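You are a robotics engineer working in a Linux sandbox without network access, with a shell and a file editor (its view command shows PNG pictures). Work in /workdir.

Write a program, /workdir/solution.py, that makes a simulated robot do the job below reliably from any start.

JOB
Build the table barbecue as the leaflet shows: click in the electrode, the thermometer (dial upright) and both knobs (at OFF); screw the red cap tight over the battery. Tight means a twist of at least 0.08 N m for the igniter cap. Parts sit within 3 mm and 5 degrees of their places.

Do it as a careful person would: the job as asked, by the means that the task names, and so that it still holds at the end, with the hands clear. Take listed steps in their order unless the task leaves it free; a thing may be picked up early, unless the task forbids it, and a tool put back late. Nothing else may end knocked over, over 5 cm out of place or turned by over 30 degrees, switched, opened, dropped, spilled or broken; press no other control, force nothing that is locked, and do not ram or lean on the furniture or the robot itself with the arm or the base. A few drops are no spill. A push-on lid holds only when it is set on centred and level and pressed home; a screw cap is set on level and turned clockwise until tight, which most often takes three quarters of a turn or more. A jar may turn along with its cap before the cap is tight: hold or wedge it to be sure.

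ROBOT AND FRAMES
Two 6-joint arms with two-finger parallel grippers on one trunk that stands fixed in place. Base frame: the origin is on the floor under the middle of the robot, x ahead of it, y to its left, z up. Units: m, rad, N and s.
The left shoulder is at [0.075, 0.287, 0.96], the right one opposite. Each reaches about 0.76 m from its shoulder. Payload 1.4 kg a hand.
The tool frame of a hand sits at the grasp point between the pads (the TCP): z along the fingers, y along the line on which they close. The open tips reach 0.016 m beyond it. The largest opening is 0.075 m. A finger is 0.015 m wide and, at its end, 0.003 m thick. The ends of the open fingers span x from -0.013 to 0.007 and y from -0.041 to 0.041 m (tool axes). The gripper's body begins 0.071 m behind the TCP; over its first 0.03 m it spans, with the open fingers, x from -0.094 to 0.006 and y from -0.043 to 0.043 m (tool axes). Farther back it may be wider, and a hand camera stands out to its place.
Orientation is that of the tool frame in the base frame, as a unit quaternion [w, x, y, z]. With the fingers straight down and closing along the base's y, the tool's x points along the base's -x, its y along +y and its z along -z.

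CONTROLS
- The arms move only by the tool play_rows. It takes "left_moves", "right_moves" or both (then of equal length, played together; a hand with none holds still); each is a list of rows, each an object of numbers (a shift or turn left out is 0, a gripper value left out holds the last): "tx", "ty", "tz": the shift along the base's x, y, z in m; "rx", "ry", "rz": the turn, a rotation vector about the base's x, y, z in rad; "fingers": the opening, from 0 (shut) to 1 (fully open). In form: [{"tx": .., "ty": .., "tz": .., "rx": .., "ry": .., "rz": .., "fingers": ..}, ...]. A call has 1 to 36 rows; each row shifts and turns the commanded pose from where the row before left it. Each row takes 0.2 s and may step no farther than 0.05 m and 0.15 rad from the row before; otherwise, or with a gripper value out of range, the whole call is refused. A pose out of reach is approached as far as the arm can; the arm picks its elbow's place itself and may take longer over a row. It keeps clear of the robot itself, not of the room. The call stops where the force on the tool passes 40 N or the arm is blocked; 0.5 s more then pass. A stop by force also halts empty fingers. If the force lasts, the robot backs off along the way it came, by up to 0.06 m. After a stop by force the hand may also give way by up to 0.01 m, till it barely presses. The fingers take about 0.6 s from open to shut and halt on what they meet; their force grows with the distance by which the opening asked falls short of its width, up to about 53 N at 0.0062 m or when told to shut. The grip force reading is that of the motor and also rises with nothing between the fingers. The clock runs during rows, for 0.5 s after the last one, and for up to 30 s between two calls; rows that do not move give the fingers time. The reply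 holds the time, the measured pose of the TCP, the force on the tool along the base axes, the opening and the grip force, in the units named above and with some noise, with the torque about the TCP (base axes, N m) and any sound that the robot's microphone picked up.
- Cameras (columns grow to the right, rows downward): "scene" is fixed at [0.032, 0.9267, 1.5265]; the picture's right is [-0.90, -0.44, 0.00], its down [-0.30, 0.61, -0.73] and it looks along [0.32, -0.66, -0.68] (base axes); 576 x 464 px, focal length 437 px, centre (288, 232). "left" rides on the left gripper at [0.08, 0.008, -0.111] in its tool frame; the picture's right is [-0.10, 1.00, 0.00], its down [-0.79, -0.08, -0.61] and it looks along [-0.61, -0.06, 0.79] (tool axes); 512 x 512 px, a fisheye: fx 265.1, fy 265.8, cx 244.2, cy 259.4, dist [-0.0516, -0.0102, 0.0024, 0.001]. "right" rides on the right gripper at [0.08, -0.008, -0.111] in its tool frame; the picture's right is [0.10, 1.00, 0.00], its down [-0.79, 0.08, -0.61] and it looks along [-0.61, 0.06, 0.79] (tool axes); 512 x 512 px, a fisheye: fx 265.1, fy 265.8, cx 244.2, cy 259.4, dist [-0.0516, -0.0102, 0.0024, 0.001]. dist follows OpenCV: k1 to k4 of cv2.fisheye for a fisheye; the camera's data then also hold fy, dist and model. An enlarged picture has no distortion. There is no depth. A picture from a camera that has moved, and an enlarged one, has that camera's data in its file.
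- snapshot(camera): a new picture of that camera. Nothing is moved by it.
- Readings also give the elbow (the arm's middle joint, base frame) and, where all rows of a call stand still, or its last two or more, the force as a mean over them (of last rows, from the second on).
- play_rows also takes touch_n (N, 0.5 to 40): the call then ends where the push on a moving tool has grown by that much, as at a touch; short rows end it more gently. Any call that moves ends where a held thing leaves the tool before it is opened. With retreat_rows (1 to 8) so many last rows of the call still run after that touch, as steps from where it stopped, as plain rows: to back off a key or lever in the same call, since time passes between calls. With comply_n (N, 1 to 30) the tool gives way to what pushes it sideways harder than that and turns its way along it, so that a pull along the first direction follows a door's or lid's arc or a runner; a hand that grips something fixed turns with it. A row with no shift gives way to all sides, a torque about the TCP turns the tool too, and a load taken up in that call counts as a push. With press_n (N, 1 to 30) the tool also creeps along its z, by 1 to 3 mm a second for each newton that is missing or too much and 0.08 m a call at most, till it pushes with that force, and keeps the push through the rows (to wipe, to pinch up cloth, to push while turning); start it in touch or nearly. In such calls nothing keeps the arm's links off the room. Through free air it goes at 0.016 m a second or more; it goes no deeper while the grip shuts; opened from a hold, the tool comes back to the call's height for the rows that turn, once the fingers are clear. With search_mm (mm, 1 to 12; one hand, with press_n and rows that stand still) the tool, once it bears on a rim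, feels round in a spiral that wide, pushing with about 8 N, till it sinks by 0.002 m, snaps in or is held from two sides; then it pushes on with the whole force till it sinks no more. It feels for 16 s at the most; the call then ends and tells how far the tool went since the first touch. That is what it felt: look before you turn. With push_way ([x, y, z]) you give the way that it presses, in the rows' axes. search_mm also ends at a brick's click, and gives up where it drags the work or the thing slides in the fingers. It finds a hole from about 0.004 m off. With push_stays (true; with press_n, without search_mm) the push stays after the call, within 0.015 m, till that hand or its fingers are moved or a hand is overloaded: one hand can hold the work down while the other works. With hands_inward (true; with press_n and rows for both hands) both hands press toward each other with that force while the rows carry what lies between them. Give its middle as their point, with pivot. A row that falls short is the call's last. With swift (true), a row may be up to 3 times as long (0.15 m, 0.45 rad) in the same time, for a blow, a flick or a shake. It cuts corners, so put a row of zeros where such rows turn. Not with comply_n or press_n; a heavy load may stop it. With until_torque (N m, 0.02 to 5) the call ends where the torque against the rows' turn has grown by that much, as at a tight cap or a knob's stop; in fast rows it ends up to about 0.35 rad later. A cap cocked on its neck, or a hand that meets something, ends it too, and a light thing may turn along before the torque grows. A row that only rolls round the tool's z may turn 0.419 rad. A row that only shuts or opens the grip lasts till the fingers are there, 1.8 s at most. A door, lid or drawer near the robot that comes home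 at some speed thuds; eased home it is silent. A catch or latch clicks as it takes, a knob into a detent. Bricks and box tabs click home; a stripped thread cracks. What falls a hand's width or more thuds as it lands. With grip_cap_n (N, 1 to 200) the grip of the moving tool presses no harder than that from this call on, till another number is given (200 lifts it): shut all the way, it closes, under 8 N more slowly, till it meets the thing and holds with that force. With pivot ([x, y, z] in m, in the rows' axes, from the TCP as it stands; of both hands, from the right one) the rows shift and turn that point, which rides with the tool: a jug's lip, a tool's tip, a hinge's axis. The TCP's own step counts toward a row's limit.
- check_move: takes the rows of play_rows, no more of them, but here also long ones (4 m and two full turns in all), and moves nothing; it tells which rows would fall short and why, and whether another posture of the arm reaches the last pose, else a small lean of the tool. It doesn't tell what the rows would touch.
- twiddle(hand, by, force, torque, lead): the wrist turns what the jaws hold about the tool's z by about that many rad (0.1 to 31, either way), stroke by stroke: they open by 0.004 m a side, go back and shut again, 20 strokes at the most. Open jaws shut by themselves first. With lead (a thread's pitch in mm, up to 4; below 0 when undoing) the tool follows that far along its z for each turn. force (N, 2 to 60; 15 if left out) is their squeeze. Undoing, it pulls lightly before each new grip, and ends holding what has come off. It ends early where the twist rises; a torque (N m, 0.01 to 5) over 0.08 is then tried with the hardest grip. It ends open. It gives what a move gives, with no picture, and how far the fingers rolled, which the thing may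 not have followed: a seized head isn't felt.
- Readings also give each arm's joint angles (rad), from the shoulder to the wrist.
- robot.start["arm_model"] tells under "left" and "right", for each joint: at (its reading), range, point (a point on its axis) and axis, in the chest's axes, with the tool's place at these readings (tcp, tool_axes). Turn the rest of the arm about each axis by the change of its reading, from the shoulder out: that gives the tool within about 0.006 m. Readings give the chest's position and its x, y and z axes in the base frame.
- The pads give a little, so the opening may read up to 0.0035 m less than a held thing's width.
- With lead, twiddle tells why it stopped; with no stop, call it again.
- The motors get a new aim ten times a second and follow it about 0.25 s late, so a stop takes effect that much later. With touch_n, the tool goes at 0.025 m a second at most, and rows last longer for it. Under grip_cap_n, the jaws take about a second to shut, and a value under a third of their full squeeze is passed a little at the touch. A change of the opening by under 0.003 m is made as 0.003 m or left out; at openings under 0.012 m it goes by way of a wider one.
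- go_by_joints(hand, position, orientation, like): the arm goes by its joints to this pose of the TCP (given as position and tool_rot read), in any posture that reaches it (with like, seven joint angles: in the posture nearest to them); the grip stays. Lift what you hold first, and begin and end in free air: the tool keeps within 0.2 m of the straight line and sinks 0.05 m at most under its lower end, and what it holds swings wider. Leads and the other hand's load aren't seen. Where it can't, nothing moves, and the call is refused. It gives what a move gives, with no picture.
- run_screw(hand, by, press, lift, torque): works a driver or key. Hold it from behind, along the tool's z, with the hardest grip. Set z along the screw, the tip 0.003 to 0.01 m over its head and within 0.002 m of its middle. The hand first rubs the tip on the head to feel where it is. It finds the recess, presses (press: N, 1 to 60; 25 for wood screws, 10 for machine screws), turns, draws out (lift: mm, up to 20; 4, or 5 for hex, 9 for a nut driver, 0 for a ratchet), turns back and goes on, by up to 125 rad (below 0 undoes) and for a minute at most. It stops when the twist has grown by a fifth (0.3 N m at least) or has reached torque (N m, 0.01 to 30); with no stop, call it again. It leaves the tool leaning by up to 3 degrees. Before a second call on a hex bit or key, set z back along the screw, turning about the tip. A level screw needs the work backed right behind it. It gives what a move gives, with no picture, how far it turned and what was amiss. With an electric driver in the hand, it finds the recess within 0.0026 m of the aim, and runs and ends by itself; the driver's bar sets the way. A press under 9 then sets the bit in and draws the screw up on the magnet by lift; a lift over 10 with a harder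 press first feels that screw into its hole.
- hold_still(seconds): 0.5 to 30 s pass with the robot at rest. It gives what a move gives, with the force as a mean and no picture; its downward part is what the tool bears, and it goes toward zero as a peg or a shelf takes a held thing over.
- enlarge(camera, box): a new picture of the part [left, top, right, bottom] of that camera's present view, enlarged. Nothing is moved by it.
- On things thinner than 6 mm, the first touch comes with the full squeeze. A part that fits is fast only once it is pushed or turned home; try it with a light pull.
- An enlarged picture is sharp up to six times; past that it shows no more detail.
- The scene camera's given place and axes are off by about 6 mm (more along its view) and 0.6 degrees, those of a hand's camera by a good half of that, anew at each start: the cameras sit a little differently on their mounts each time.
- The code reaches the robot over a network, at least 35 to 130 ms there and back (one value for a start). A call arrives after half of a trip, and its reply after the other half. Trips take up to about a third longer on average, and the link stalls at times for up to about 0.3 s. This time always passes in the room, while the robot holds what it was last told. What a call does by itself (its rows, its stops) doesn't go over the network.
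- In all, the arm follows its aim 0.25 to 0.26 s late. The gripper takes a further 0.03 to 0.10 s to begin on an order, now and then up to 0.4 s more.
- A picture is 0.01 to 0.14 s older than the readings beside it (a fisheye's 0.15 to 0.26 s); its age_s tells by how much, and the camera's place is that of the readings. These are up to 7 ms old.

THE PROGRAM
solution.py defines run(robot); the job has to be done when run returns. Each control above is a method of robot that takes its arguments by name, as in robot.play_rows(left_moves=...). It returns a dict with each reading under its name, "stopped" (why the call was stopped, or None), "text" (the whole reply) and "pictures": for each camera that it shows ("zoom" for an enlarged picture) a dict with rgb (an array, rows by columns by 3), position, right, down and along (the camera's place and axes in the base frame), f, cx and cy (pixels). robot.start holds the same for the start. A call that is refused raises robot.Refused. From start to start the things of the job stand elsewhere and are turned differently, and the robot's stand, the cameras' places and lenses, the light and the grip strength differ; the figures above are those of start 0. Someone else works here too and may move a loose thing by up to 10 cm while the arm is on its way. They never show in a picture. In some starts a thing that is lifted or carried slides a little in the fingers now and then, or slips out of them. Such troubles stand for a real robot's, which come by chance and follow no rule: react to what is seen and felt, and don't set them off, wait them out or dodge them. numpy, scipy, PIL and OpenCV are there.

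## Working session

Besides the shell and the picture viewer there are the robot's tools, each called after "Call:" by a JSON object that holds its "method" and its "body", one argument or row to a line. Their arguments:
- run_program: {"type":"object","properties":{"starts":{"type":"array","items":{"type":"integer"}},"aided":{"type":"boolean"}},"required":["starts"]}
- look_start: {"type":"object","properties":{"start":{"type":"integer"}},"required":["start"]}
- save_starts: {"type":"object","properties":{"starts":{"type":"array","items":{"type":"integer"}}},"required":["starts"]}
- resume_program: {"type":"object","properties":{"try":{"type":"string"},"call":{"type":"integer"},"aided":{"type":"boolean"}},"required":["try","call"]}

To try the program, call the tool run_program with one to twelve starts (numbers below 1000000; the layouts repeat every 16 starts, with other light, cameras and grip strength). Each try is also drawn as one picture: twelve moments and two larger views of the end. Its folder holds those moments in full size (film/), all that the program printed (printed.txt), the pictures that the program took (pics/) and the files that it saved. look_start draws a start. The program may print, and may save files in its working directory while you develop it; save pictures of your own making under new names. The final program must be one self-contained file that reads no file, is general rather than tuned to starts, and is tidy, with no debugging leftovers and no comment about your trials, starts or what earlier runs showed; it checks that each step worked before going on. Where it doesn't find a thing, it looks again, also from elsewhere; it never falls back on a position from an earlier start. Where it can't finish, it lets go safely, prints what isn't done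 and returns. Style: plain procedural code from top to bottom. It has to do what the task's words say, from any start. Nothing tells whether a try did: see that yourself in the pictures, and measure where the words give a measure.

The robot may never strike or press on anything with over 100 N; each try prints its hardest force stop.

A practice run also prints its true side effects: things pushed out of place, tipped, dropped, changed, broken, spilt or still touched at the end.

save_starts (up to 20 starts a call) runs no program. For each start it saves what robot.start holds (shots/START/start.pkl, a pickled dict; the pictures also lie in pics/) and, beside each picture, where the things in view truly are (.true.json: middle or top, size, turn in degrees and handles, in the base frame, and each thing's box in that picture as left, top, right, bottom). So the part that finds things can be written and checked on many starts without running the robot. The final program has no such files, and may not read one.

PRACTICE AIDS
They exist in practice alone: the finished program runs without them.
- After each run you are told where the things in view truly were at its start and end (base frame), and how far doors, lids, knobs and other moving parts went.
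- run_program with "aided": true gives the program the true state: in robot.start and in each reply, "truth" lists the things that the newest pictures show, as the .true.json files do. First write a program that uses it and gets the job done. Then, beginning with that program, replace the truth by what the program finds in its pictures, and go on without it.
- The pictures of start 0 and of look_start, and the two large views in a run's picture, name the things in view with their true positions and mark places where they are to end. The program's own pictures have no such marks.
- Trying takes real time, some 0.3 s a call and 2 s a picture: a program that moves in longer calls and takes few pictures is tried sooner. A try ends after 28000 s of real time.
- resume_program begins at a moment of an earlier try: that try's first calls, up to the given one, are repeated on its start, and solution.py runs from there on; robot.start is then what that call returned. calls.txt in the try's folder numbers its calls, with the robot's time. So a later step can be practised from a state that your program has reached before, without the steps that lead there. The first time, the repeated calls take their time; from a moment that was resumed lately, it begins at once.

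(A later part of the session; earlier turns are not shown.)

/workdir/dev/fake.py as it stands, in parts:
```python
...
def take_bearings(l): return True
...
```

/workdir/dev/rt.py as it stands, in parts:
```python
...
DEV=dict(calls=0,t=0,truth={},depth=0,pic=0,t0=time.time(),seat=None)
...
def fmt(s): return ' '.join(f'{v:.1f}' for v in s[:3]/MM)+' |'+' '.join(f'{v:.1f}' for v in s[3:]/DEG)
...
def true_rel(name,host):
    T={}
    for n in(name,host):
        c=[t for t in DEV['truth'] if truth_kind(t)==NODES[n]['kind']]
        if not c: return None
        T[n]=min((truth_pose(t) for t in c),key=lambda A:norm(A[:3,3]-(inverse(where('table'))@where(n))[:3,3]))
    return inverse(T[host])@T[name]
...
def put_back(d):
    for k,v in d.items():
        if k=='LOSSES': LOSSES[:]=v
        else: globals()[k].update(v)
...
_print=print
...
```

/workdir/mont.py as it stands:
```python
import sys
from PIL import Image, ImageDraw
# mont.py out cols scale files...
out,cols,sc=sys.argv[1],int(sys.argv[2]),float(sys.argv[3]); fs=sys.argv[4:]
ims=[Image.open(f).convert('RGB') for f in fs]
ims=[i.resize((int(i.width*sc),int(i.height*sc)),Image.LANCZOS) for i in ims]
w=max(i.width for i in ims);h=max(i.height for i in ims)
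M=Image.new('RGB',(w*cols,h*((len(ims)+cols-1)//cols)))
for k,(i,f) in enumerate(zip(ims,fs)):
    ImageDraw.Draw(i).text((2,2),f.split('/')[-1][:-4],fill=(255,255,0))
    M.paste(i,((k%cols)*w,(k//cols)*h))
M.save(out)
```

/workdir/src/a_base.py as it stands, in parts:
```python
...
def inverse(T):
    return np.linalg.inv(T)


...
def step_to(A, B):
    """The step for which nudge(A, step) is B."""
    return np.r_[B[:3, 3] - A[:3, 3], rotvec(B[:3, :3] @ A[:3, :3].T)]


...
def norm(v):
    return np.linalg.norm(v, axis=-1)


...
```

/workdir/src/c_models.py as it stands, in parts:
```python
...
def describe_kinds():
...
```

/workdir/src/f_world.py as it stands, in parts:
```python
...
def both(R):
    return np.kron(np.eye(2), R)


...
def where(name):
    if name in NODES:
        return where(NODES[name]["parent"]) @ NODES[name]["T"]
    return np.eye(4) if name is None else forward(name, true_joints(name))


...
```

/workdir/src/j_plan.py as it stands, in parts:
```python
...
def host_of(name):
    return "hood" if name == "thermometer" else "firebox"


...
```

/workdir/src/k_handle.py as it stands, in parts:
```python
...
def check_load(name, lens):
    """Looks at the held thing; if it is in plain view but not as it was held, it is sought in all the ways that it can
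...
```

```bash
cd /workdir && sed -n 1,150p src/j_plan.py; cat dev/t80.py; cat dev/ed.py
```

```text
# ---------------------------------------------------------------- choosing hands and grips

NEVER = 1e3
REGRIP = 2.0
CHANCE = np.random.default_rng(0)


def seating(places, gate, home, twist, press=0, drop=0, rolls=(), narrows=()):
    """Where a part goes in its host's frame (mm); the height over that at which it is lined up and the height under
    which it has found its way in; how exactly it has to be turned; the force that clicks it home; how far it falls when
    it is let go, and by how much it may be rolled then; the heights of narrow places on its way down."""
    return dict(seats=[shift(*np.array(place) * MM) for place in places], gate=gate * MM, home=home * MM,
                twist=twist * DEG, press=press, drop=drop * MM, rolls=np.array(rolls) * DEG, narrows=np.array(narrows) * MM)


SEATS = {
    "electrode": seating([(-52, 0, 39.3)], 13.5, 5.5, 3, press=20),
    "cup": seating([(0, 1.1, 29.5)], 12, 4, 0.7),
    "burner": seating([(80, 0, 41), (-80, 0, 41)], 14, 4, 0.5, rolls=(-10, -7, 7, 10), narrows=[36]),
    "tent": seating([(0, 0, 72), (80, 0, 72), (-80, 0, 72)], 29, 4, 0.5, rolls=(-10, -7, 7, 10)),
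    "grate": seating([(-63, 0, 97.5), (63, 0, 97.5)], 24, 4, 0.4),
    "knob": seating([(-80, -122, 95.5), (80, -122, 95.5)], 18.5, 7, 0.8, press=20),
    "battery": seating([(0, -122, 60)], 38.5, 22, 3, drop=5),
    "cap": seating([(0, -122, 95)], 21, 8, 3),
    "hood": seating([(0, 0, 108)], 15, 4, 0.5),
    "thermometer": seating([(0, -38, 45)], 28, 20, 1, press=20),
}


def rule_of(name):
    return SEATS[NODES[name]["kind"]]


def host_of(name):
    return "hood" if name == "thermometer" else "firebox"


def alike(facts, T):
    """The poses in which a thing has the same shape as in T; a round thing on its side keeps its y axis level."""
    if facts["turns"] == ROUND and abs(T[2, 2]) < 0.9:
        level = np.arctan2(T[2, 1], T[2, 0])
        return np.array([T @ spin(level), T @ spin(level + np.pi)])
    return np.array([T @ spin(2 * np.pi * k / facts["turns"]) for k in range(facts["turns"])])


def standing(name):
    """A thing's pose, raised if it is believed to reach into the table."""
    return raised(where(name), max(table_height() - carry(where(name), kind_of(name)["shell"]["dots"])[:, 2].min(), 0))


def lift_at(T):
    """How far a thing at this pose is raised straight up before it travels."""
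    x, y, z = carry(inverse(where("firebox")), T[:3, 3])
    if abs(x) > 0.13 or abs(y) > 0.085:
        return 0.03
    return max(0.13 + 0.03 * (tilt_of(T) > 0.2) - z, 0.035 * (z > 0.12), 0.02)


def reach_costs(tools, lift):
    """For each hand, what it costs to hold its tool at each of these poses and lifted from it."""
    costs = []
    for hand in HANDS:
        low, high = joints_for(hand, tools), joints_for(hand, raised(tools, lift))
        room = np.minimum(arm_room(hand, low), arm_room(hand, high))
        cost = np.where(room > 0.05 - 0.03 * RIG["daring"], (np.maximum(0.25 - room, 0) / 0.14) ** 2, NEVER)
        fine = cost < NEVER
        if fine.any():
            dots = forearm_points(hand, high[fine])
            cost[fine] += crowding(clearance(dots, room_bodies(), 0.05) - 0.012, 0.03)
            cost[fine] += 3 * (clearance(dots[:, :3] + 0.1 * UP, room_bodies()) < 0.005)
        costs.append(cost)
    return np.array(costs)


def crowding(room, plenty):
    return np.where(room > (0.6 - 2 * RIG["daring"]) * MM, 3 * (np.maximum(plenty - room, 0) / plenty) ** 2, NEVER)


def hand_crowding(tools, gap, bodies, spare=MM):
    """What it costs to have the hand at these poses, or a little over them, among these bodies; all but the fingertips
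    keep this much room to spare."""
    dots = hand_at(gap)["shell"]["dots"]
    steps = np.array([tools, raised(tools, 0.012)])
    tips = dots[:, 2] > -0.03
    return (crowding(clearance(carry(steps, dots[tips]), bodies, 4 * MM).min(0), 4 * MM)
            + crowding(clearance(carry(steps, dots[~tips]), bodies, 9 * MM + spare).min(0) - spare, 9 * MM))


def hold_costs(ways, widths, poses, bodies=None):
    """What it costs each hand to hold a thing in each way at each pose; without bodies, only the table is minded."""
    tools, floor = poses[None] @ ways[:, None], min(table_height(), poses[0, 2, 3])
    costs = np.zeros((2,) + tools.shape[:2])
    spare = MM + 2.5 * MM * (1 - RIG["daring"]) * (poses[0, 2, 3] < table_height() + 0.025)
    for width in np.unique(widths):
        same = widths == width
        hull = hand_at(width + 7 * MM)["hull"]
        heights = tools[same][..., 2, :3] @ hull.T + tools[same][..., 2, 3:] - floor
        costs[:, same] = np.where(heights.min(-1) > (0.5 - 3 * RIG["daring"]) * MM,
                                  crowding(heights[..., hull[:, 2] < -0.03].min(-1) - MM, 9 * MM), NEVER)
        worth = same[:, None] & (costs[0] < NEVER)
        costs[:, worth] += reach_costs(tools[worth], lift_at(poses[0]))
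        worth &= costs.min(0) < NEVER
        if bodies is not None and worth.any():
            costs[:, worth] += hand_crowding(tools[worth], width + 7 * MM, bodies, spare)
    return costs


def resting(name):
    """The attitudes in which a thing is set down on the table, at every heading, each with its price."""
    facts = kind_of(name)
    return [(spin(yaw) @ rest, 0.0) for rest in facts["rests"] if rest[2, 2] > -0.9
            for yaw in np.arange(0, 360 / facts["turns"] if rest[2, 2] > 0.9 else 360, 15) * DEG]


def releases(name, way, width):
    """The attitudes in which a thing that is held in this way can be let go just over the table, the best first; the
    price counts how far it has to tip and to fall before it rests."""
    facts = kind_of(name)
    leans = np.radians(list(itertools.product(range(-90, 91, 10), range(-60, 61, 10))))
    tools = np.array([pose(rot_x(roll) @ pointing(0, pitch)) for pitch, roll in leans])
    poses = tools @ inverse(way)
    dots = carry(poses, facts["shell"]["dots"])
    lowest = dots[..., 2].min(1)
    floor = np.minimum(lowest, carry(tools, hand_at(width + 0.02)["hull"])[..., 2].min(1) - 4 * MM)
    tip = np.min([abs(tilt_of(poses) - tilt_of(rest)) for rest in facts["rests"] if rest[2, 2] > -0.9], 0)
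    prices = 4 * tip ** 2 + 150 * (lowest - floor) + 0.5 * norm(leans) ** 2
    return [(shift(*-dots[k].mean(0)[:2], -floor[k]) @ poses[k], prices[k]) for k in prices.argsort()]


def spare_spots(name, attitudes, most=6, apart=0.045):
    """Free poses where a thing can be set down in these attitudes, as (host, pose in it, price). The ends of a long
    thing may overhang the table's edge; places where something has gone astray are shunned."""
    grid = np.array([(x, y, 0) for x in np.arange(0.24, 0.56, 0.025) for y in np.arange(-0.22, 0.6, 0.025)])
    grid = grid[within_table(grid) > 0.01]
    prices = (norm(grid - ((0.4, 0.5, 0) if name == "hood" else (0.36, 0, 0))) / 0.25) ** 2
    for thing, point in LOSSES:
        prices += 2 * (norm((grid - point)[:, :2]) < (0.05 if thing in things() else 0.14))
    bodies, spots, dots = obstacles(name), [], kind_of(name)["shell"]["dots"][::3]
    footprint = dots * np.where(np.ptp(dots, axis=0) > 0.08, 0.7, 1)
    for attitude, extra in attitudes:
        poses = np.array([shift(*point) @ attitude for point in grid])
        plenty, weight = (0.07, 5) if extra else (0.04, 2)
        edge = within_table(carry(where("table") @ poses, dots if extra else footprint)).min(1)
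        room = np.minimum(clearance(carry(where("table") @ poses, dots), bodies, plenty), edge if extra else 2 * edge - 0.01)
        price = prices + extra + weight * (1 - room / plenty) ** 2 + NEVER * (room < 0.01)
        for _ in range(most):
            best = price.argmin()
            if price[best] < NEVER:
                spots.append(("table", poses[best], price[best]))
            price = np.where(norm(grid - grid[best]) < apart, NEVER, price)
import sys
exec(open('/workdir/dev/rt.py').read())
describe_kinds();name=sys.argv[2]
for n in sys.argv[3:]:
    l,st=pickle.load(open(glob.glob(f'runs/{sys.argv[1]}*')[0]+f'/ov/{int(n):04d}.pkl','rb'));put_back(pickle.loads(st));h=l['hand'];node=NODES[name]
    B=inverse(where('firebox'));turn=both(where(h)[:3,:3]);T0=where(name)
    r=sight(name,l,T0,doubt(.3,.3,.3,.3),1);print(n,'  tight %.2f %d'%(r['score'],r['count']),fmt(step_to(B@T0,B@r['T'])))
    W=np.c_[turn@node['wander']*(.4,1,.4,.5,.7,.5),np.r_[0,0,.003,0,0,0]];W=root_of(W@W.T)
    for d in(0,3,6,9):
        r=sight(name,l,raised(T0,-d*MM),W,1);print('   ',d,'%.2f %d'%(r['score'],r['count']),fmt(step_to(B@T0,B@r['T'])))
def sub(f,a,b):
    f='/workdir/'+(f if '.' in f else 'src/'+f+'.py');s=open(f).read();assert s.count(a)==1,(f,a,s.count(a));open(f,'w').write(s.replace(a,b))
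def redef(f,name,text):
    """replace a top-level def by new text"""
    import re
    f='/workdir/'+(f if '.' in f else 'src/'+f+'.py');s=open(f).read();m=re.search(r'^def '+name+r'\(.*?(?=^\S|\Z)',s,re.S|re.M);assert m,name
    tail='\n\n\n' if m.end()<len(s) else '\n\n\n'
    open(f,'w').write(s[:m.start()]+(text.strip('\n')+tail if text.strip() else '')+s[m.end():])
```

```bash
cd /workdir && sed -n 95,192p src/d_fit.py; cat dev/rt.py | head -150
```

```text
    step = PAINT_TONES[paint[2]] - PAINT_TONES[paint[1]]
    step[:, 0] = np.sign(step[:, 0]) * np.maximum(abs(step[:, 0]) - 0.45, 0)
    runs = abs((B - A)[k][seen] @ T[:3, :3]).argmax(1)
    return dict(P=P[seen], pixel=pixel[seen], across=across[seen], step=step[seen], edge=edge[k][seen],
                share=share[seen], rarity=(np.bincount(runs)[runs] + 0.06 * len(runs)) ** -0.6)


def picture_tones(lens):
    if "tones" not in lens:
        lens["tones"] = tones(cv2.GaussianBlur(lens["rgb"].astype(np.float32), (0, 0), 0.7))
    return lens["tones"]


def nearby_edges(lens, points, reach, most):
    """Offsets (px) and strengths (0 to 1) of the picture's best edges across each point."""
    offsets = np.arange(-reach - 1.5, reach + 2)
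    across = points["across"][:, None]
    line = points["pixel"][:, None] + offsets[None, :, None] * across
    profile = sum(sample(picture_tones(lens), line + k * across[..., ::-1] * (1, -1)) for k in (-2, 0, 2)) / 3
    slope = np.diff(profile, axis=1)
    size = norm(points["step"])
    signed = np.maximum((slope * unit(points["step"])[:, None]).sum(2), 0)
    answer = np.where(size[:, None] > 0.3, signed, norm(slope))
    left, mid, right = answer[:, :-2], answer[:, 1:-1], answer[:, 2:]
    peak = (mid > left) & (mid >= right) & in_picture(lens, line[:, 1:-2], 2)
    place = np.arange(-reach, reach + 1) + 0.5 * (right - left) / np.maximum(2 * mid - left - right, 1e-6)
    faint = (0.016 + 0.045 * np.minimum(size, 1))[:, None]
    strength = peak * mid ** 2 / (mid ** 2 + faint ** 2) * (0.6 + 0.4 * mid / (mid.max(1, keepdims=True) + 1e-9))
    best = np.argsort(-strength, 1)[:, :most]
    return np.take_along_axis(place, best, 1), np.take_along_axis(strength, best, 1)


def pixel_motion(lens, points, C, origin):
    """How each point moves across its edge (px) for a step of the body about origin; C is the camera's pose."""
    P = points["P"]
    pull = np.stack([((project(lens, P + 1e-5 * e) - points["pixel"]) * points["across"]).sum(1)
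                     for e in np.eye(3)], 1) / 1e-5 @ C[:3, :3].T
    return np.hstack([pull, np.cross(carry(C, P) - origin, pull)])


def coarse_search(J, place, strength, rarity):
    """The shift, in units of the prior, at which most points meet an edge: a narrowing random search."""
    pick = np.random.default_rng(0)
    if len(J) > 260:
        some = pick.choice(len(J), 260, replace=False, p=rarity / rarity.sum())
        J, place, strength = J[some], place[some], strength[some]
    span = int(abs(place[strength > 0]).max(initial=1)) + 4
    grid = np.arange(-span, span + 0.5, 0.5)
    mean, root, best = np.zeros(J.shape[1]), np.eye(J.shape[1]), np.zeros(J.shape[1])
    for _ in range(7):
        width = max(1.2, 0.2 * np.median(norm(J @ root)))
        table = (strength[..., None] * np.exp(-0.5 * ((grid - place[..., None]) / width) ** 2)).max(1)
        tries = np.vstack([best, mean + pick.standard_normal((500, len(mean))) @ root.T])
        cell = np.clip(np.rint((tries @ J.T + span) * 2), 0, len(grid) - 1).astype(int)
        score = table[np.arange(len(J)), cell].mean(1) - 0.004 * (tries ** 2).sum(1)
        elite = tries[np.argsort(-score)[:30]]
        best, mean = elite[0], elite.mean(0)
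        root = np.linalg.cholesky(1.3 * np.cov(elite.T).reshape(len(mean), -1) + 0.08 * root @ root.T)
    return best


def fit(lens, C, mesh, start, spread, others, rounds=4):
    """Fits a mesh to a picture taken from C, while others, given as (mesh, pose), may hide it.

    The columns of spread are the steps from start that are as likely as one standard deviation; all rounds but the
    last two search that far. The result holds the pose, the information that the picture gave about it, the share of
    edge points that found an edge and their number."""
    back, T, z = inverse(C), start, np.zeros(spread.shape[1])
    others = [(other_mesh, back @ S) for other_mesh, S in others]
    result = dict(T=T, info=np.zeros((6, 6)), pull=np.zeros(6), score=0.0, count=0)
    for turn in range(rounds):
        wide = turn < rounds - 2
        scale = lens["f"] / norm((back @ T)[:3, 3])
        size = norm(np.ptp(mesh["points"], axis=0)) * scale
        grain = max(1, 0.12 * MM * scale + 0.0005 * size)
        points = edge_points(lens, mesh, back @ T, others, np.clip(size / (25 if wide else 50), 2, 9))
        if len(points["P"]) < 6:
            return dict(result, score=0.0, count=0)
        J = pixel_motion(lens, points, C, T[:3, 3]) / grain
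        A = J @ spread
        reach = np.percentile(norm(A), 80) * (2.6 if turn == 0 else 1)
        place, strength = nearby_edges(lens, points, int(np.clip(reach * wide, 5, 50) * grain), 7 if wide else 4)
        place = place / grain
        weight = min(1.0, 120 / len(J)) / 0.7 ** 2
        dz = coarse_search(A * 0.4 ** turn, place, strength, points["rarity"]) * 0.4 ** turn if wide else 0 * z
        for width in (2.0, 1.5, 1.2, 1.0, 1.0, 1.0):
            miss = place - (A @ dz)[:, None]
            match = strength * np.exp(-0.5 * (miss / width) ** 2)
            best = match.argmax(1)[:, None]
            w, aim = np.take_along_axis(match, best, 1)[:, 0], np.take_along_axis(place, best, 1)[:, 0]
            dz = np.linalg.solve(A.T * w @ A * weight + np.eye(len(z)), A.T @ (w * aim) * weight - z)
        z = z + dz
        T = nudge(start, spread @ z)
        result = dict(T=T, info=J.T * w @ J * weight, pull=J.T @ (w * (aim - A @ dz)) * weight,
                      score=np.average(w, weights=points["rarity"]), count=len(w))
    return result


import glob,pickle,time,sys,json,traceback,os
for _f in sorted(glob.glob('/workdir/src/[a-z]_*.py')): exec(compile(open(_f).read(),_f,'exec'))
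exec(open('/workdir/dev/truth.py').read())
np.set_printoptions(precision=1,suppress=True,linewidth=170)
DEV=dict(calls=0,t=0,truth={},depth=0,pic=0,t0=time.time(),seat=None)
def log(*a):
    with open('log.txt','a') as f: print(f"{DEV['calls']:4d} {DEV['t']:5.0f}"+' '*DEV['depth'],*a,file=f)
def fmt(s): return ' '.join(f'{v:.1f}' for v in s[:3]/MM)+' |'+' '.join(f'{v:.1f}' for v in s[3:]/DEG)
class Proxy:
    def __init__(s,r): s.r=r;s.start=r.start;s.Refused=r.Refused
    def __getattr__(s,n):
        def f(**k):
            if n=='play_rows' and DEV.get('drop'):
                h,at=DEV['drop'];rows=k.get(h+'_moves')
                if not load_of(h) or 'press_n' in k: DEV['drop']=None
                elif rows and DEV['t']+.2*len(rows)>at:
                    DEV['drop']=None;i=max(int((at-DEV['t'])/.2),0);rows=[dict(r) for r in (rows+[{}]*3)[:i+3]];rows[i]['fingers']=min((ARMS[h]['gap']+.009)/WIDEST,1)
                    log('INJECT',load_of(h),'held at',middle_of(load_of(h))/MM);f(**{h+'_moves':rows});rep=f(**{h+'_moves':[{'fingers':0},{},{}]});return dict(rep,stopped='the thing left the tool')
            rep=getattr(s.r,n)(**k);DEV['calls']+=1;DEV['t']=rep.get('time_s',DEV['t']);DEV['last']=rep
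            if rep.get('truth'): DEV['truth']=rep['truth']
            DEV.setdefault('rec',[]).append((DEV['calls'],n,k,{a:b for a,b in rep.items() if a not in('pictures','truth')}))
            if n not in('snapshot','enlarge'):
                h=k.get('hand') or ('left' if 'left_moves' in k else 'right');ex={a:b for a,b in k.items() if 'moves' not in a}
                odd={a:b for a,b in rep.items() if not a.startswith(('left_','right_','chest','stops so','stopped in','hardest')) and 'joints allow' not in a and a not in('text','pictures','time_s','truth') and b}
                DEV['odd']={a:str(b)[:70] for a,b in odd.items() if a!='stopped'};odd={a:str(b)[:90] for a,b in odd.items()}
                if not DEV.get('quiet'): log('.',n[:4],h[0],len(k.get(h+'_moves',[])),ex or '',np.array(rep[h+'_position'])*1000,'F',np.round(rep.get(h+'_mean force',rep[h+'_force']),1),'g',rep[h+'_finger_gap'],odd or '')
            return rep
        return f
def traced(name,show=lambda *a,**k:'',after=None):
    g=globals();f=g[name]
    def w(*a,**k):
        log(name.upper(),show(*a,**k));DEV['depth']+=1
        try:
            r=f(*a,**k)
            if after: after(r,*a,**k)
            return r
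        except Trouble as e: log('TROUBLE',name,e);raise
        finally: DEV['depth']-=1
    g[name]=w
_picture=picture
def flush_picture():
    l=DEV.pop('lens',None)
    if l is None: return
    os.makedirs('ov',exist_ok=True);C=l['C']
    im=l['rgb'].copy();sc=1.5 if 'dist' in l else 1.0
    im=cv2.resize(im,None,fx=sc,fy=sc,interpolation=cv2.INTER_CUBIC)
    for u,col in l['marks']:
        u=(u*sc).astype(int);im[u[:,1],u[:,0]]=col
    if 'dist' in l: im=im[30:560,40:710]
    cv2.imwrite(f"ov/{l['n']:04d}.png",im[...,::-1])
    pickle.dump(l['state'],open(f"ov/{l['n']:04d}.pkl",'wb'))
def state(): return pickle.dumps(dict(NODES=NODES,LOSSES=LOSSES,LOST=LOST,FALLEN=FALLEN,ARMS={h:{k:(v if k!='lens' else {a:b for a,b in v.items() if a not in('rgb','tones')}) for k,v in a.items()} for h,a in ARMS.items()},BELIEF=BELIEF,RIG={k:v for k,v in RIG.items() if k not in('robot','views')}))
def picture(hand,around=None):
    flush_picture();l=_picture(hand,around);l['n']=DEV['calls']
    DEV['lens']=dict(l,C=where(hand+' camera'),marks=[],state=(dict(l,truth=DEV['truth']),state()));return l
_sight=sight
def sight(*a,**k):
    DEV['fit']=r=_sight(*a,**k);return r
_observe=observe
def observe(name,lens,*a,**k):
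    cam=lens['hand']+' camera';before=inverse(where(cam))@where(name);r=_observe(name,lens,*a,**k);f=DEV['fit'];C=where(cam)
    if r is not None:
        log('see',name,lens.get('n'),'W' if 'dist' in lens else 'Z',r,f"{f['score']:.2f} {f['count']}",fmt(step_to(C@before,where(name))))
        if DEV.get('lens',{}).get('n')==lens.get('n'):
            B=inverse(C);e=edge_points(lens,kind_of(name)['mesh'],B@where(name),[(m,B@S) for m,S in in_the_way(name)],3)
            DEV['lens']['marks'].append((e['pixel'],(255,0,0) if not r else (255,255,0) if name in('firebox',) else (255,0,255)))
    return r
def true_rel(name,host):
    T={}
    for n in(name,host):
        c=[t for t in DEV['truth'] if truth_kind(t)==NODES[n]['kind']]
        if not c: return None
        T[n]=min((truth_pose(t) for t in c),key=lambda A:norm(A[:3,3]-(inverse(where('table'))@where(n))[:3,3]))
    return inverse(T[host])@T[name]
def tell(name,seat):
    T=true_rel(name,host_of(name))
    log('SEAT',name,'believed',fmt(seat_error(name,seat)),' true','' if T is None else f"{(T[:3,3]-seat[:3,3])/MM} tilt {tilt_of(T)/DEG:.0f} yaw {wrap(yaw_of(T)-yaw_of(seat))/DEG:.0f}")
def save(tag):
    log('friction',*[ARMS[h]['friction']/DEG*10 for h in HANDS]);flush_picture();os.makedirs('st',exist_ok=True);open(f"st/{DEV['calls']}.pkl",'wb').write(state());log('SAVE',tag,f"real {time.time()-DEV['t0']:.0f}")
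def put_back(d):
    for k,v in d.items():
        if k=='LOSSES': LOSSES[:]=v
        else: globals()[k].update(v)
def restore(path):
    d=pickle.load(open(path,'rb'))
    RIG['surveyed']=True
    put_back(d)
    for n in things(): NODES[n].setdefault('seat',None);NODES[n].setdefault('astray',False)
    for a in ARMS.values(): a.setdefault('flank',np.zeros(6));a.setdefault('lag',np.zeros(6))
    DEV['calls']=int(os.path.basename(path)[:-4])
traced('travel',lambda h,T,*a,**k:f'{h} {np.round(T[:3,3]*1000)} tilt {180-tilt_of(T)/DEG:.0f}')
traced('take',lambda n,p:f"{n} {p['hand']} cost {p['cost']:.1f}",lambda r,n,p:r and (log('held',fmt(step_to(inverse(p['tool']),NODES[n]['T']))),save('took '+n)))
traced('set_down',lambda n,h,s:f'{n} {h} {s[:3,3]*1000}',lambda r,n,*a:save('down '+n))
traced('feed_in',lambda n,r:n+f' roll {tilt_of(r)/DEG:.0f}')
traced('make_fast',lambda n,s,r:n,lambda r,n,s,_:(tell(n,s),save('put '+n)))
def REPORT_MARKS(n,l,c,m): log('marks',n,l.get('n'),f'facing {c:.2f} peak {m.max()-np.median(m):.2f} at {wrap(m.argmax()*DEG)/DEG:.0f}')
for _n in('push_aside','set_upright','screw_tight','press_home','find_marks','check_seated','lose','search','back_off','recover','find_firebox_anew','reach_back','find_fallen','plan_fetch','square_up','check_layer'): traced(_n,lambda a,*b,**k:a if isinstance(a,(str,list)) else '')
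_print=print
def print(*a,**k):
    if 'file' in k: return _print(*a,**k)
    _print(*a,**k);log('PRINT',*a)
    if sys.exc_info()[0] and not isinstance(sys.exc_info()[1],Trouble): log('CRASH',traceback.format_exc());_print('CRASH',traceback.format_exc()[-300:])
_assemble=assemble
def assemble():
    log('FOUND',*['%s %.0f/%.0f;'%((n,)+truth_error(NODES[n]['kind'],where(n))) for n in things() if n!='stand' and NODES[n]['parent']=='table'],'stand',(where('stand')[:2,3]-ROOM[layout()]-np.array([.0124,.0064]))/MM,'MISSING',missing())
    for h in HANDS: log(h,ARMS[h]['errors'][:9]/DEG,fmt(step_to(ARMS[h]['mount'],NODES[h+' camera']['T'])))
    pickle.dump(DEV.get('cands'),open('cands.pkl','wb'));save('survey');_assemble()
whole=run
_las=look_at_seat
def look_at_seat(n,s,*a,**k): r=_las(n,s,*a,**k);tell(n,s);return r
traced('let_go',lambda n,*a:n)
def _wrap_aim(name):
    f=globals()[name]
    def w(hand,aim,points,*a,**k):
        old=DEV.get('aim');DEV['aim']=aim;c=DEV['calls'];b=offset_to(hand,aim,points);DEV['depth']+=2
        try: r=f(hand,aim,points,*a,**k)
        finally: DEV['depth']-=2;DEV['aim']=old
        log(name,DEV['calls']-c,'calls',-b/MM,'->',-offset_to(hand,aim,points)/MM,'rot',step_to(aim,where(hand))[3:]/DEG);return r
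    globals()[name]=w
_wrap_aim('home_in');_wrap_aim('lower')
_shove=shove
def shove(hand,points,move,wrist=(0,0,0)):
    q0=DEV.get('quiet');DEV['quiet']=True;p=carry(where(hand),points).mean(0);_shove(hand,points,move,wrist);DEV['quiet']=q0;aim=DEV.get('aim')
    log('>',move/MM,*(['w',np.array(wrist)/DEG] if any(wrist) else []),'did',(carry(where(hand),points).mean(0)-p)/MM,*(['at',-offset_to(hand,aim,points)/MM] if aim is not None else []),'F',ARMS[hand]['force'],DEV['odd'] or '')
def aided_start(robot,s):
    begin_belief(robot.start);enter_truth(all_truth(s),s,2)
    for h in HANDS: log('fingers',h,find_own_fingers(h,dict(ARMS[h]['lens'],hand=h)))
    for i,(h,x,y,turn) in enumerate([('left',-.24,0,0),('left',-.37,-.13,-.4),('left',-.36,.28,0),('left',-.22,-.02,-.9),('right',-.25,-.05,.3),('right',-.36,-.2,0),('right',-.17,-.26,0)]):
        travel(h,view_of(h,carry(where('stand'),np.array([x,y,.03])),turn));l=picture(h)
        observe('firebox',l,1,16 if i in(0,4) else 5)
        for k in('grate','hood','cap','knob','cup','tent'):
            for n in things(k): observe(n,l)
        log('fingers',h,find_own_fingers(h,l))
    for h in HANDS: log(h,ARMS[h]['errors'][:9]/DEG,fmt(step_to(ARMS[h]['mount'],NODES[h+' camera']['T'])))
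    save('survey')
def dev_run(robot,job):
    RIG['robot']=Proxy(robot);describe_kinds()
    try: job(RIG['robot'])
    except Exception: log(traceback.format_exc());print(traceback.format_exc()[-60:])
    finally: flush_picture();pickle.dump(DEV.get('rec'),open('rec.pkl','wb'))
def layout(): return int(os.getcwd().split('start')[-1].split('_')[0])%16
def restore_ov(run,n):
    l,st=pickle.load(open(glob.glob(f'/workdir/runs/{run}*')[0]+f'/ov/{n:04d}.pkl','rb'))
    put_back(pickle.loads(st))
    DEV['calls']=n

def REPORT_FALLEN(n,b,views,pool):
    k=n.split()[0];log('fallen',n,f"m {b['merit']:.2f} r {b['rank']:.2f} pool {len(pool)} at",mid_of(k,b['T'])/MM,f"tilt {tilt_of(b['T'])/DEG:.0f}",'true',[(t['centre'],t.get('tilt')) for t in DEV['truth'] if truth_kind(t)==k])
    os.makedirs('ov',exist_ok=True);ims=[]
    for v in views:
```

```bash
cd /workdir && python dev/t80.py 051_start60 "grate 1" 640 643 645 648; W=170 ./lg 051_start60 625 680 | head -70; ls runs | tail -30; du -sh runs; df -h /workdir | tail -1
```

```text
640   tight 0.39 783 -0.1 -0.0 2.0 |-0.6 -0.0 0.4
    0 0.62 790 -0.0 -2.1 3.6 |0.2 -0.1 0.4
    3 0.62 792 -0.0 -2.1 3.6 |0.2 -0.1 0.4
    6 0.62 794 -0.0 -2.1 3.6 |0.2 -0.1 0.4
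    9 0.37 818 0.1 -1.9 -7.1 |0.2 -0.8 0.4
643   tight 0.43 756 -0.1 -0.7 1.4 |-0.5 0.2 0.0
    0 0.56 762 -0.1 -2.4 2.3 |-0.5 0.7 0.1
    3 0.56 760 -0.1 -2.4 2.3 |-0.5 0.7 0.1
    6 0.56 763 -0.1 -2.4 2.3 |-0.5 0.7 0.1
    9 0.30 780 0.4 0.2 -8.6 |2.0 -0.3 -0.1
645   tight 0.45 790 -0.0 -0.3 1.2 |-0.6 -0.1 -0.0
    0 0.45 754 0.0 -0.5 2.1 |-0.8 -0.1 0.0
    3 0.45 757 0.0 -0.6 2.1 |-0.8 -0.1 0.0
    6 0.45 757 0.0 -0.6 2.0 |-0.8 -0.1 0.0
    9 0.33 779 0.5 0.7 -10.5 |1.0 -0.7 -0.2
648   tight 0.50 772 -0.1 0.2 1.0 |-0.2 -0.1 -0.1
    0 0.52 767 -0.1 0.3 1.6 |-0.3 -0.1 -0.0
    3 0.52 768 -0.1 0.3 1.6 |-0.3 -0.1 -0.0
    6 0.52 769 -0.1 0.3 1.6 |-0.3 -0.1 -0.0
    9 0.33 802 0.4 -0.2 -11.1 |-0.0 -1.1 -0.0
 625 917 see grate 1 625 Z True 0.58 841 0.0 0.1 0.6 |0.1 -0.0 0.0
 625 917 see grate 2 624 W True 0.71 799 -0.2 -0.1 0.5 |0.0 0.1 0.1
 626 920 > [-0.6 -2. 1.1] did [-0.2 -0.7 0.6] at [0.5 1.7 -0.6] F [1.3 2.2 -1.2] 
 626 920 home_in 1 calls [0.8 2.4 -1.3] -> [0.5 1.7 -0.6] rot [-0. -0.6 -0.]
 628 921 see grate 1 628 Z True 0.59 808 0.1 1.1 0.9 |0.2 0.1 0.1
 629 923 > [1.2 1.1 -0.6] did [2.4 2.3 -0.9] at [0.9 0.9 -0.1] F [-2. -1.9 0.7] 
 630 924 > [-0.7 -0.7 0.1] did [0.8 0.7 1.2] at [1.8 1.6 1.1] F [-0.2 -0.1 -0.7] 
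 631 925 > [-1.5 -1.4 -0.9] did [-1.4 -1.1 -0.7] at [0.3 0.5 0.4] F [1.9 2.3 -1.] 
 631 925 home_in 3 calls [-1.4 -1.4 0.8] -> [0.3 0.5 0.4] rot [-0.1 -0.1 -0.4]
 632 926 > [-0.2 -0.3 -4.] did [-2.4 -1.7 -5.6] at [-2. -1.2 6.8] F [-1.8 -1.5 0.9] 
 633 928 > [1.2 0.7 -4.] did [0.9 -0.4 -3.7] at [-1.1 -1.6 3.1] F [-1.7 -1.9 0.9] 
 634 929 > [0.7 1. -3.6] w [-0.9 0. 0.] did [0.4 0.6 -1.7] at [-0.8 -1. 1.4] F [-0.4 -1.2 4.1] 
 635 930 > [0.5 0.6 -1.9] w [-0.5 0. 0.] did [-0.8 1.2 -0.3] at [-1.5 0.1 1.1] F [-1.1 -2.7 8.2] 
 636 931 > [0. 0. 1.4] did [0.7 0. 0.2] at [-0.8 0.1 1.3] F [2. 0.7 4.1] 
 636 931 lower 5 calls [0.3 0.5 12.4] -> [-0.8 0.1 1.3] rot [-0.2 0.9 -0.5]
 640 936 see grate 1 640 Z True 0.62 788 -0.4 -0.0 0.8 |-0.1 -0.2 0.4
 640 936 held -0.7 -0.0 0.1 |0.1 -1.0 -0.4
 640 936 friction [0.6 3.5 1.9 6.1 4.1 2.6] [0.8 3.1 1. 5. 4.2 4.5]
 640 936 SAVE took grate 1 real 648
 640 936 FEED_IN grate 1 roll 0
 640 936 TRAVEL left [450. 322. 917.] tilt 1
 643 942 see firebox 643 W True 0.66 439 -3.2 1.8 -1.1 |0.2 0.5 0.1
 643 942 see grate 1 643 W True 0.59 761 -0.8 0.1 0.4 |0.2 0.0 0.0
 643 942 SEAT grate 1 believed 3.4 1.5 65.1 |0.4 -0.7 -0.6 true [3.1 0.4 65.5] tilt 0 yaw -180
 645 947 see firebox 645 W True 0.61 438 -1.7 0.5 -0.6 |0.1 0.3 0.0
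 645 947 see grate 1 645 W True 0.55 777 -4.3 0.3 0.8 |-0.3 -0.4 -0.0
 645 947 SEAT grate 1 believed -1.9 -1.1 32.5 |1.0 0.2 -0.1 true [-2.1 2. 32.5] tilt 0 yaw -180
 646 950 > [0.8 -1.5 0.] w [1.6 0. 0.] did [-1.6 -0.2 0.4] at [-2.5 1.7 0.4] F [-2.8 -0. -5.7] 
 647 952 > [2.2 -1.5 -0.3] did [1.7 -1. 0.] at [-0.8 0.7 0.4] F [-4. 0.1 -6.] 
 647 952 home_in 2 calls [-1. 1.9 -0.] -> [-0.8 0.7 0.4] rot [0.3 0.5 -0.2]
 648 952 see firebox 648 W True 0.68 432 -2.0 -0.3 -0.3 |-0.0 0.3 0.0
 648 952 see grate 1 648 W True 0.54 784 -0.8 0.1 0.8 |-0.1 -0.1 -0.0
 648 952 SEAT grate 1 believed -1.1 -0.4 34.1 |-0.1 0.3 -0.3 true [-1.2 3. 32.5] tilt 0 yaw -180
 648 952 home_in 0 calls [-0.3 1.1 1.6] -> [-0.3 1.1 1.6] rot [0.3 0.1 -0.3]
 650 955 see firebox 650 W True 0.68 419 -0.9 -0.4 0.0 |-0.0 0.1 -0.0
 650 955 see grate 1 650 W True 0.56 788 -0.3 0.0 0.3 |0.0 -0.0 0.0
 650 955 SEAT grate 1 believed -0.8 0.6 25.2 |0.1 0.1 -0.2 true [-1.3 4. 23.5] tilt 0 yaw -180
 651 959 > [-0.5 -0.5 -0.9] did [0. -0.4 -1.] at [0.7 0.3 0.2] F [0.8 0.2 -4.7] 
 652 960 > [-0.5 -0.2 -0.1] did [-1.6 -0.1 -1.8] at [-0.9 0.2 -1.6] F [2.2 0.8 -2.9] 
 653 961 > [0.7 -0.2 1.2] did [1.6 -1.3 1.7] at [0.7 -1.1 0.1] F [0.7 0.3 -6.4] 
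 653 961 home_in 3 calls [0.6 0.7 1.2] -> [0.7 -1.1 0.1] rot [0.1 -0.4 -0.1]
 654 961 see firebox 654 W True 0.66 420 -0.4 -0.2 0.1 |-0.0 0.0 -0.0
 654 961 see grate 1 654 W True 0.52 755 -0.3 0.0 0.2 |0.0 -0.0 0.0
 654 961 SEAT grate 1 believed 0.8 0.7 24.3 |0.5 0.1 -0.1 true [0.7 5.2 22.5] tilt 0 yaw -180
 655 964 > [-0.5 0.6 -0.2] did [0. 0.1 1.] at [0.7 -0.8 1.3] F [4.6 -0.1 -5.1] 
 656 966 > [-0.5 0.6 -0.9] did [-2. 0.1 -2.4] at [-1.4 -0.7 -1.1] F [1. 0.2 -4.6] 
 657 967 > [1.1 0.5 0.9] did [1.6 0.4 0.9] at [0.2 -0.4 -0.2] F [-3.9 -0.3 -5.6] 
 657 967 home_in 3 calls [0.7 -0.9 0.3] -> [0.2 -0.4 -0.2] rot [0.1 -0.4 0.1]
 658 967 see firebox 658 W True 0.67 420 -1.3 0.4 -0.5 |0.1 0.2 0.0
 658 967 see grate 1 658 W True 0.54 759 -0.3 0.0 0.2 |-0.0 -0.1 -0.0
 658 967 SEAT grate 1 believed 0.5 0.9 24.4 |0.7 0.1 0.1 true [0.7 5.2 23.5] tilt 0 yaw -179
 659 971 > [-0.6 0.4 -0.3] did [0.2 0.4 -0.4] at [1. -0.2 -0.] F [-3.5 -0.6 -5.6] 
 660 972 > [-0.7 0.2 0.] did [0.1 0.5 0.5] at [1.1 0.3 0.5] F [0.7 -0.4 -6.] 
 661 973 > [-0.8 -0.2 -0.3] did [0.1 0.1 0.1] at [1.2 0.4 0.5] F [1.1 -0.1 -6.4] 
 661 973 home_in 3 calls [0.8 -0.6 0.4] -> [1.2 0.4 0.5] rot [0. -0.8 0.3]
 662 973 see firebox 662 W True 0.66 412 1.0 0.3 0.2 |0.1 -0.1 0.1
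 662 973 see grate 1 662 W True 0.54 792 -0.1 0.0 0.1 |-0.0 -0.0 -0.0
 662 973 SEAT grate 1 believed -0.3 0.5 24.3 |0.7 0.0 0.2 true [-0.3 5.1 23.5] tilt 0 yaw -179
 662 973 home_in 0 calls [0.5 0.2 0.3] -> [0.5 0.2 0.3] rot [-0. -0.7 0.2]
 663 977 > [-0.3 -0.1 -2.5] did [-2.4 0.3 -2.5] at [-1.9 0.5 25.9] F [-3.2 0. -4.7] 
 664 978 > [1.1 -0.3 -2.5] did [0.5 -0.6 -0.2] at [-1.4 -0.1 25.6] F [-5. -0.1 -1.8] 
 665 980 > [0. 0. -2.5] did [-0.2 -0.4 -1.9] at [-1.6 -0.5 23.7] F [-4.2 0. -0.4] 
 666 981 > [0. 0. 0.8] did [0.4 0.1 -0.1] at [-1.2 -0.4 23.6] F [2.8 0.6 -2.5] 
 666 981 lower 4 calls [0.5 0.2 28.3] -> [-1.2 -0.4 23.6] rot [-0.2 0.4 0.2]
 667 981 see firebox 667 W True 0.69 399 -0.1 -0.2 0.1 |-0.0 -0.0 -0.1
 667 981 see grate 1 667 W True 0.53 810 0.1 0.0 -0.1 |-0.0 -0.1 -0.0
 667 981 SEAT grate 1 believed 0.3 -1.1 19.3 |-0.3 -0.3 0.2 true [-0.2 3.1 17.5] tilt 0 yaw -179
 668 985 > [0. 0. 4.7] did [1.4 -0.4 1.8] F [2.6 0.2 -6.2] 
 669 985 see firebox 669 W True 0.66 434 -0.6 -0.3 0.0 |-0.0 0.1 -0.0
 669 985 see grate 1 669 W False 0.52 768 0.0 0.0 0.0 |0.0 0.0 0.0
039_start30
040_start32
040_start35
041_start33
041_start36
042_start38
042_start44
043_start48
043_start49
044_start49
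045_start50
045_start51
046_start52
046_start53
047_start55
047_start56
048_start58
048_start59
049_start57
049_start61
049_start62
049_start63
050_start64
050_start65
050_start66
050_start67
051_start60
051_start70
051_start71
051_start72
20G	runs
/dev/vda        252G   22G   61G  27% /
```

```bash
cd /workdir && cat > dev/t81.py <<'E'
import sys
exec(open('/workdir/dev/rt.py').read())
describe_kinds();name=sys.argv[2]
log=lambda *a:_print(*a)
_s=sight
def sight(n,l,T,sp,tries,*a,**k):
    r=_s(n,l,T,sp,tries,*a,**k);B=inverse(where('firebox'))
    _print('     sight',n,tries,'sd',np.round(norm(both(B[:3,:3])@sp)/np.r_[[MM]*3,[DEG]*3],1),'%.2f %d'%(r['score'],r['count']),fmt(step_to(B@T,B@r['T'])));return r
for n in sys.argv[3:]:
    l,st=pickle.load(open(glob.glob(f'runs/{sys.argv[1]}*')[0]+f'/ov/{int(n):04d}.pkl','rb'));put_back(pickle.loads(st));DEV['truth']=l['truth']
    rel=lambda:(inverse(where(host_of(name)))@where(name))[:3,3]/MM
    T=true_rel(name,host_of(name));_print(n,'true',None if T is None else T[:3,3]/MM,'before',rel(),'cam',(inverse(where('firebox'))@where(l['hand']+' camera'))[:3,3]/MM)
    take_bearings(l);_print('  after firebox',rel())
    check_load(name,l);_print('  after load',rel())
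E
python dev/t81.py 051_start60 "grate 1" 640 643 645 648 650; python mont.py v/a.png 2 1 runs/051_start60/ov/0643.png runs/051_start60/ov/0645.png runs/051_start60/ov/0654.png runs/051_start60/ov/0640.png
```

```text
640 true [-360.4 -190.5   30. ] before [-364.2 -187.9   30.6] cam [-367.6 -271.5  169.4]
  after firebox [-364.2 -187.9   30.6]
     sight grate 1 1 sd [0.6 1.5 1.9 2.  1.5 1.5] 0.62 792 -0.0 -2.1 3.6 |0.2 -0.1 0.4
     sight grate 1 5 sd [0.6 1.7 1.9 6.3 1.5 1.5] 0.62 788 -0.0 -2.1 3.6 |0.2 -0.1 0.4
     sight grate 1 5 sd [0.7 2.5 2.7 4.5 1.8 1.8] 0.62 788 -0.0 -2.1 3.6 |0.2 -0.1 0.4
see grate 1 640 Z True 0.62 788 -0.4 -0.0 0.8 |-0.1 -0.2 0.4
  after load [-364.2 -188.3   31.5]
643 true [-59.9   0.4 163. ] before [-60.6   0.3 161.3] cam [-71.9 -81.2 299.8]
     sight firebox 1 sd [1.4 1.6 3.  0.3 0.2 0.3] 0.66 439 -1.8 -3.5 -0.3 |-0.3 0.2 0.1
see firebox 643 W True 0.66 439 -3.2 1.8 -1.1 |0.2 0.5 0.1
  after firebox [-59.6   2.3 162.2]
     sight grate 1 1 sd [0.3 1.1 1.8 0.3 0.3 0.2] 0.53 762 -0.2 -2.9 3.0 |0.0 0.3 0.1
     sight grate 1 5 sd [0.3 1.4 1.8 6.  0.3 0.2] 0.50 759 -0.1 -2.6 2.8 |-0.2 0.3 -0.0
     sight grate 1 5 sd [0.4 2.4 2.7 4.  1.  1. ] 0.59 761 -0.2 -3.4 2.5 |-0.2 1.0 0.2
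see grate 1 643 W True 0.59 761 -0.8 0.1 0.4 |0.2 0.0 0.0
  after load [-59.6   1.5 162.6]
645 true [-65.1   2.  130. ] before [-65.2   2.  128.6] cam [-73.1 -79.7 266.4]
     sight firebox 1 sd [1.2 1.5 2.6 0.3 0.2 0.2] 0.61 440 -0.8 -2.0 0.5 |-0.3 0.1 0.1
     sight firebox 5 sd [2.  2.1 2.6 0.3 0.2 0.7] 0.61 438 -0.7 -2.0 0.3 |-0.2 0.1 0.1
see firebox 645 W True 0.61 438 -1.7 0.5 -0.6 |0.1 0.3 0.0
  after firebox [-65.    3.2 129.1]
     sight grate 1 1 sd [0.2 1.1 1.7 0.2 0.2 0.2] 0.43 759 -0.0 -1.3 2.2 |-0.2 -0.1 -0.0
     sight grate 1 5 sd [0.2 1.4 1.7 6.  0.2 0.2] 0.45 754 -0.0 -7.7 2.3 |-0.3 -0.1 0.0
     sight grate 1 5 sd [0.4 2.3 2.6 4.  1.  1. ] 0.55 777 -0.0 -5.4 2.6 |0.4 -0.3 -0.0
see grate 1 645 W True 0.55 777 -4.3 0.3 0.8 |-0.3 -0.4 -0.0
  after load [-64.9  -1.1 130. ]
648 true [-64.2   3.  130. ] before [-63.7  -0.8 130.4] cam [-71.9 -75.2 269. ]
     sight firebox 1 sd [1.1 1.4 2.6 0.2 0.2 0.2] 0.68 432 0.3 -2.1 0.2 |-0.3 0.0 0.0
see firebox 648 W True 0.68 432 -2.0 -0.3 -0.3 |-0.0 0.3 0.0
  after firebox [-64.1   0.4 130.8]
     sight grate 1 1 sd [0.2 1.2 2.  0.3 0.3 0.2] 0.53 776 -0.1 -1.7 2.1 |0.2 -0.1 -0.1
     sight grate 1 5 sd [0.2 1.4 2.  6.  0.3 0.2] 0.54 775 -0.1 -1.7 2.1 |0.3 -0.1 -0.1
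     sight grate 1 5 sd [0.4 2.4 2.8 4.  1.1 1. ] 0.54 784 -0.1 -1.9 1.9 |0.2 -0.1 -0.1
see grate 1 648 W True 0.54 784 -0.8 0.1 0.8 |-0.1 -0.1 -0.0
  after load [-64.1  -0.4 131.6]
650 true [-64.3   4.  121. ] before [-63.4   0.3 122.3] cam [-72.1 -74.2 259.5]
     sight firebox 1 sd [1.1 1.2 2.5 0.2 0.2 0.2] 0.68 419 0.2 -1.1 0.9 |-0.2 0.0 -0.0
see firebox 650 W True 0.68 419 -0.9 -0.4 0.0 |-0.0 0.1 -0.0
  after firebox [-63.8   0.8 122.3]
     sight grate 1 1 sd [0.2 1.1 1.8 0.3 0.3 0.2] 0.50 781 -0.0 -0.7 1.0 |-0.0 -0.0 0.0
     sight grate 1 5 sd [0.2 1.4 1.8 6.  0.3 0.2] 0.52 776 -0.1 -0.6 1.3 |0.1 0.2 0.1
     sight grate 1 5 sd [0.4 2.3 2.7 4.  1.  1. ] 0.56 788 -0.0 -2.8 0.5 |-0.9 -0.0 -0.0
see grate 1 650 W True 0.56 788 -0.3 0.0 0.3 |0.0 -0.0 0.0
  after load [-63.8   0.6 122.7]
```

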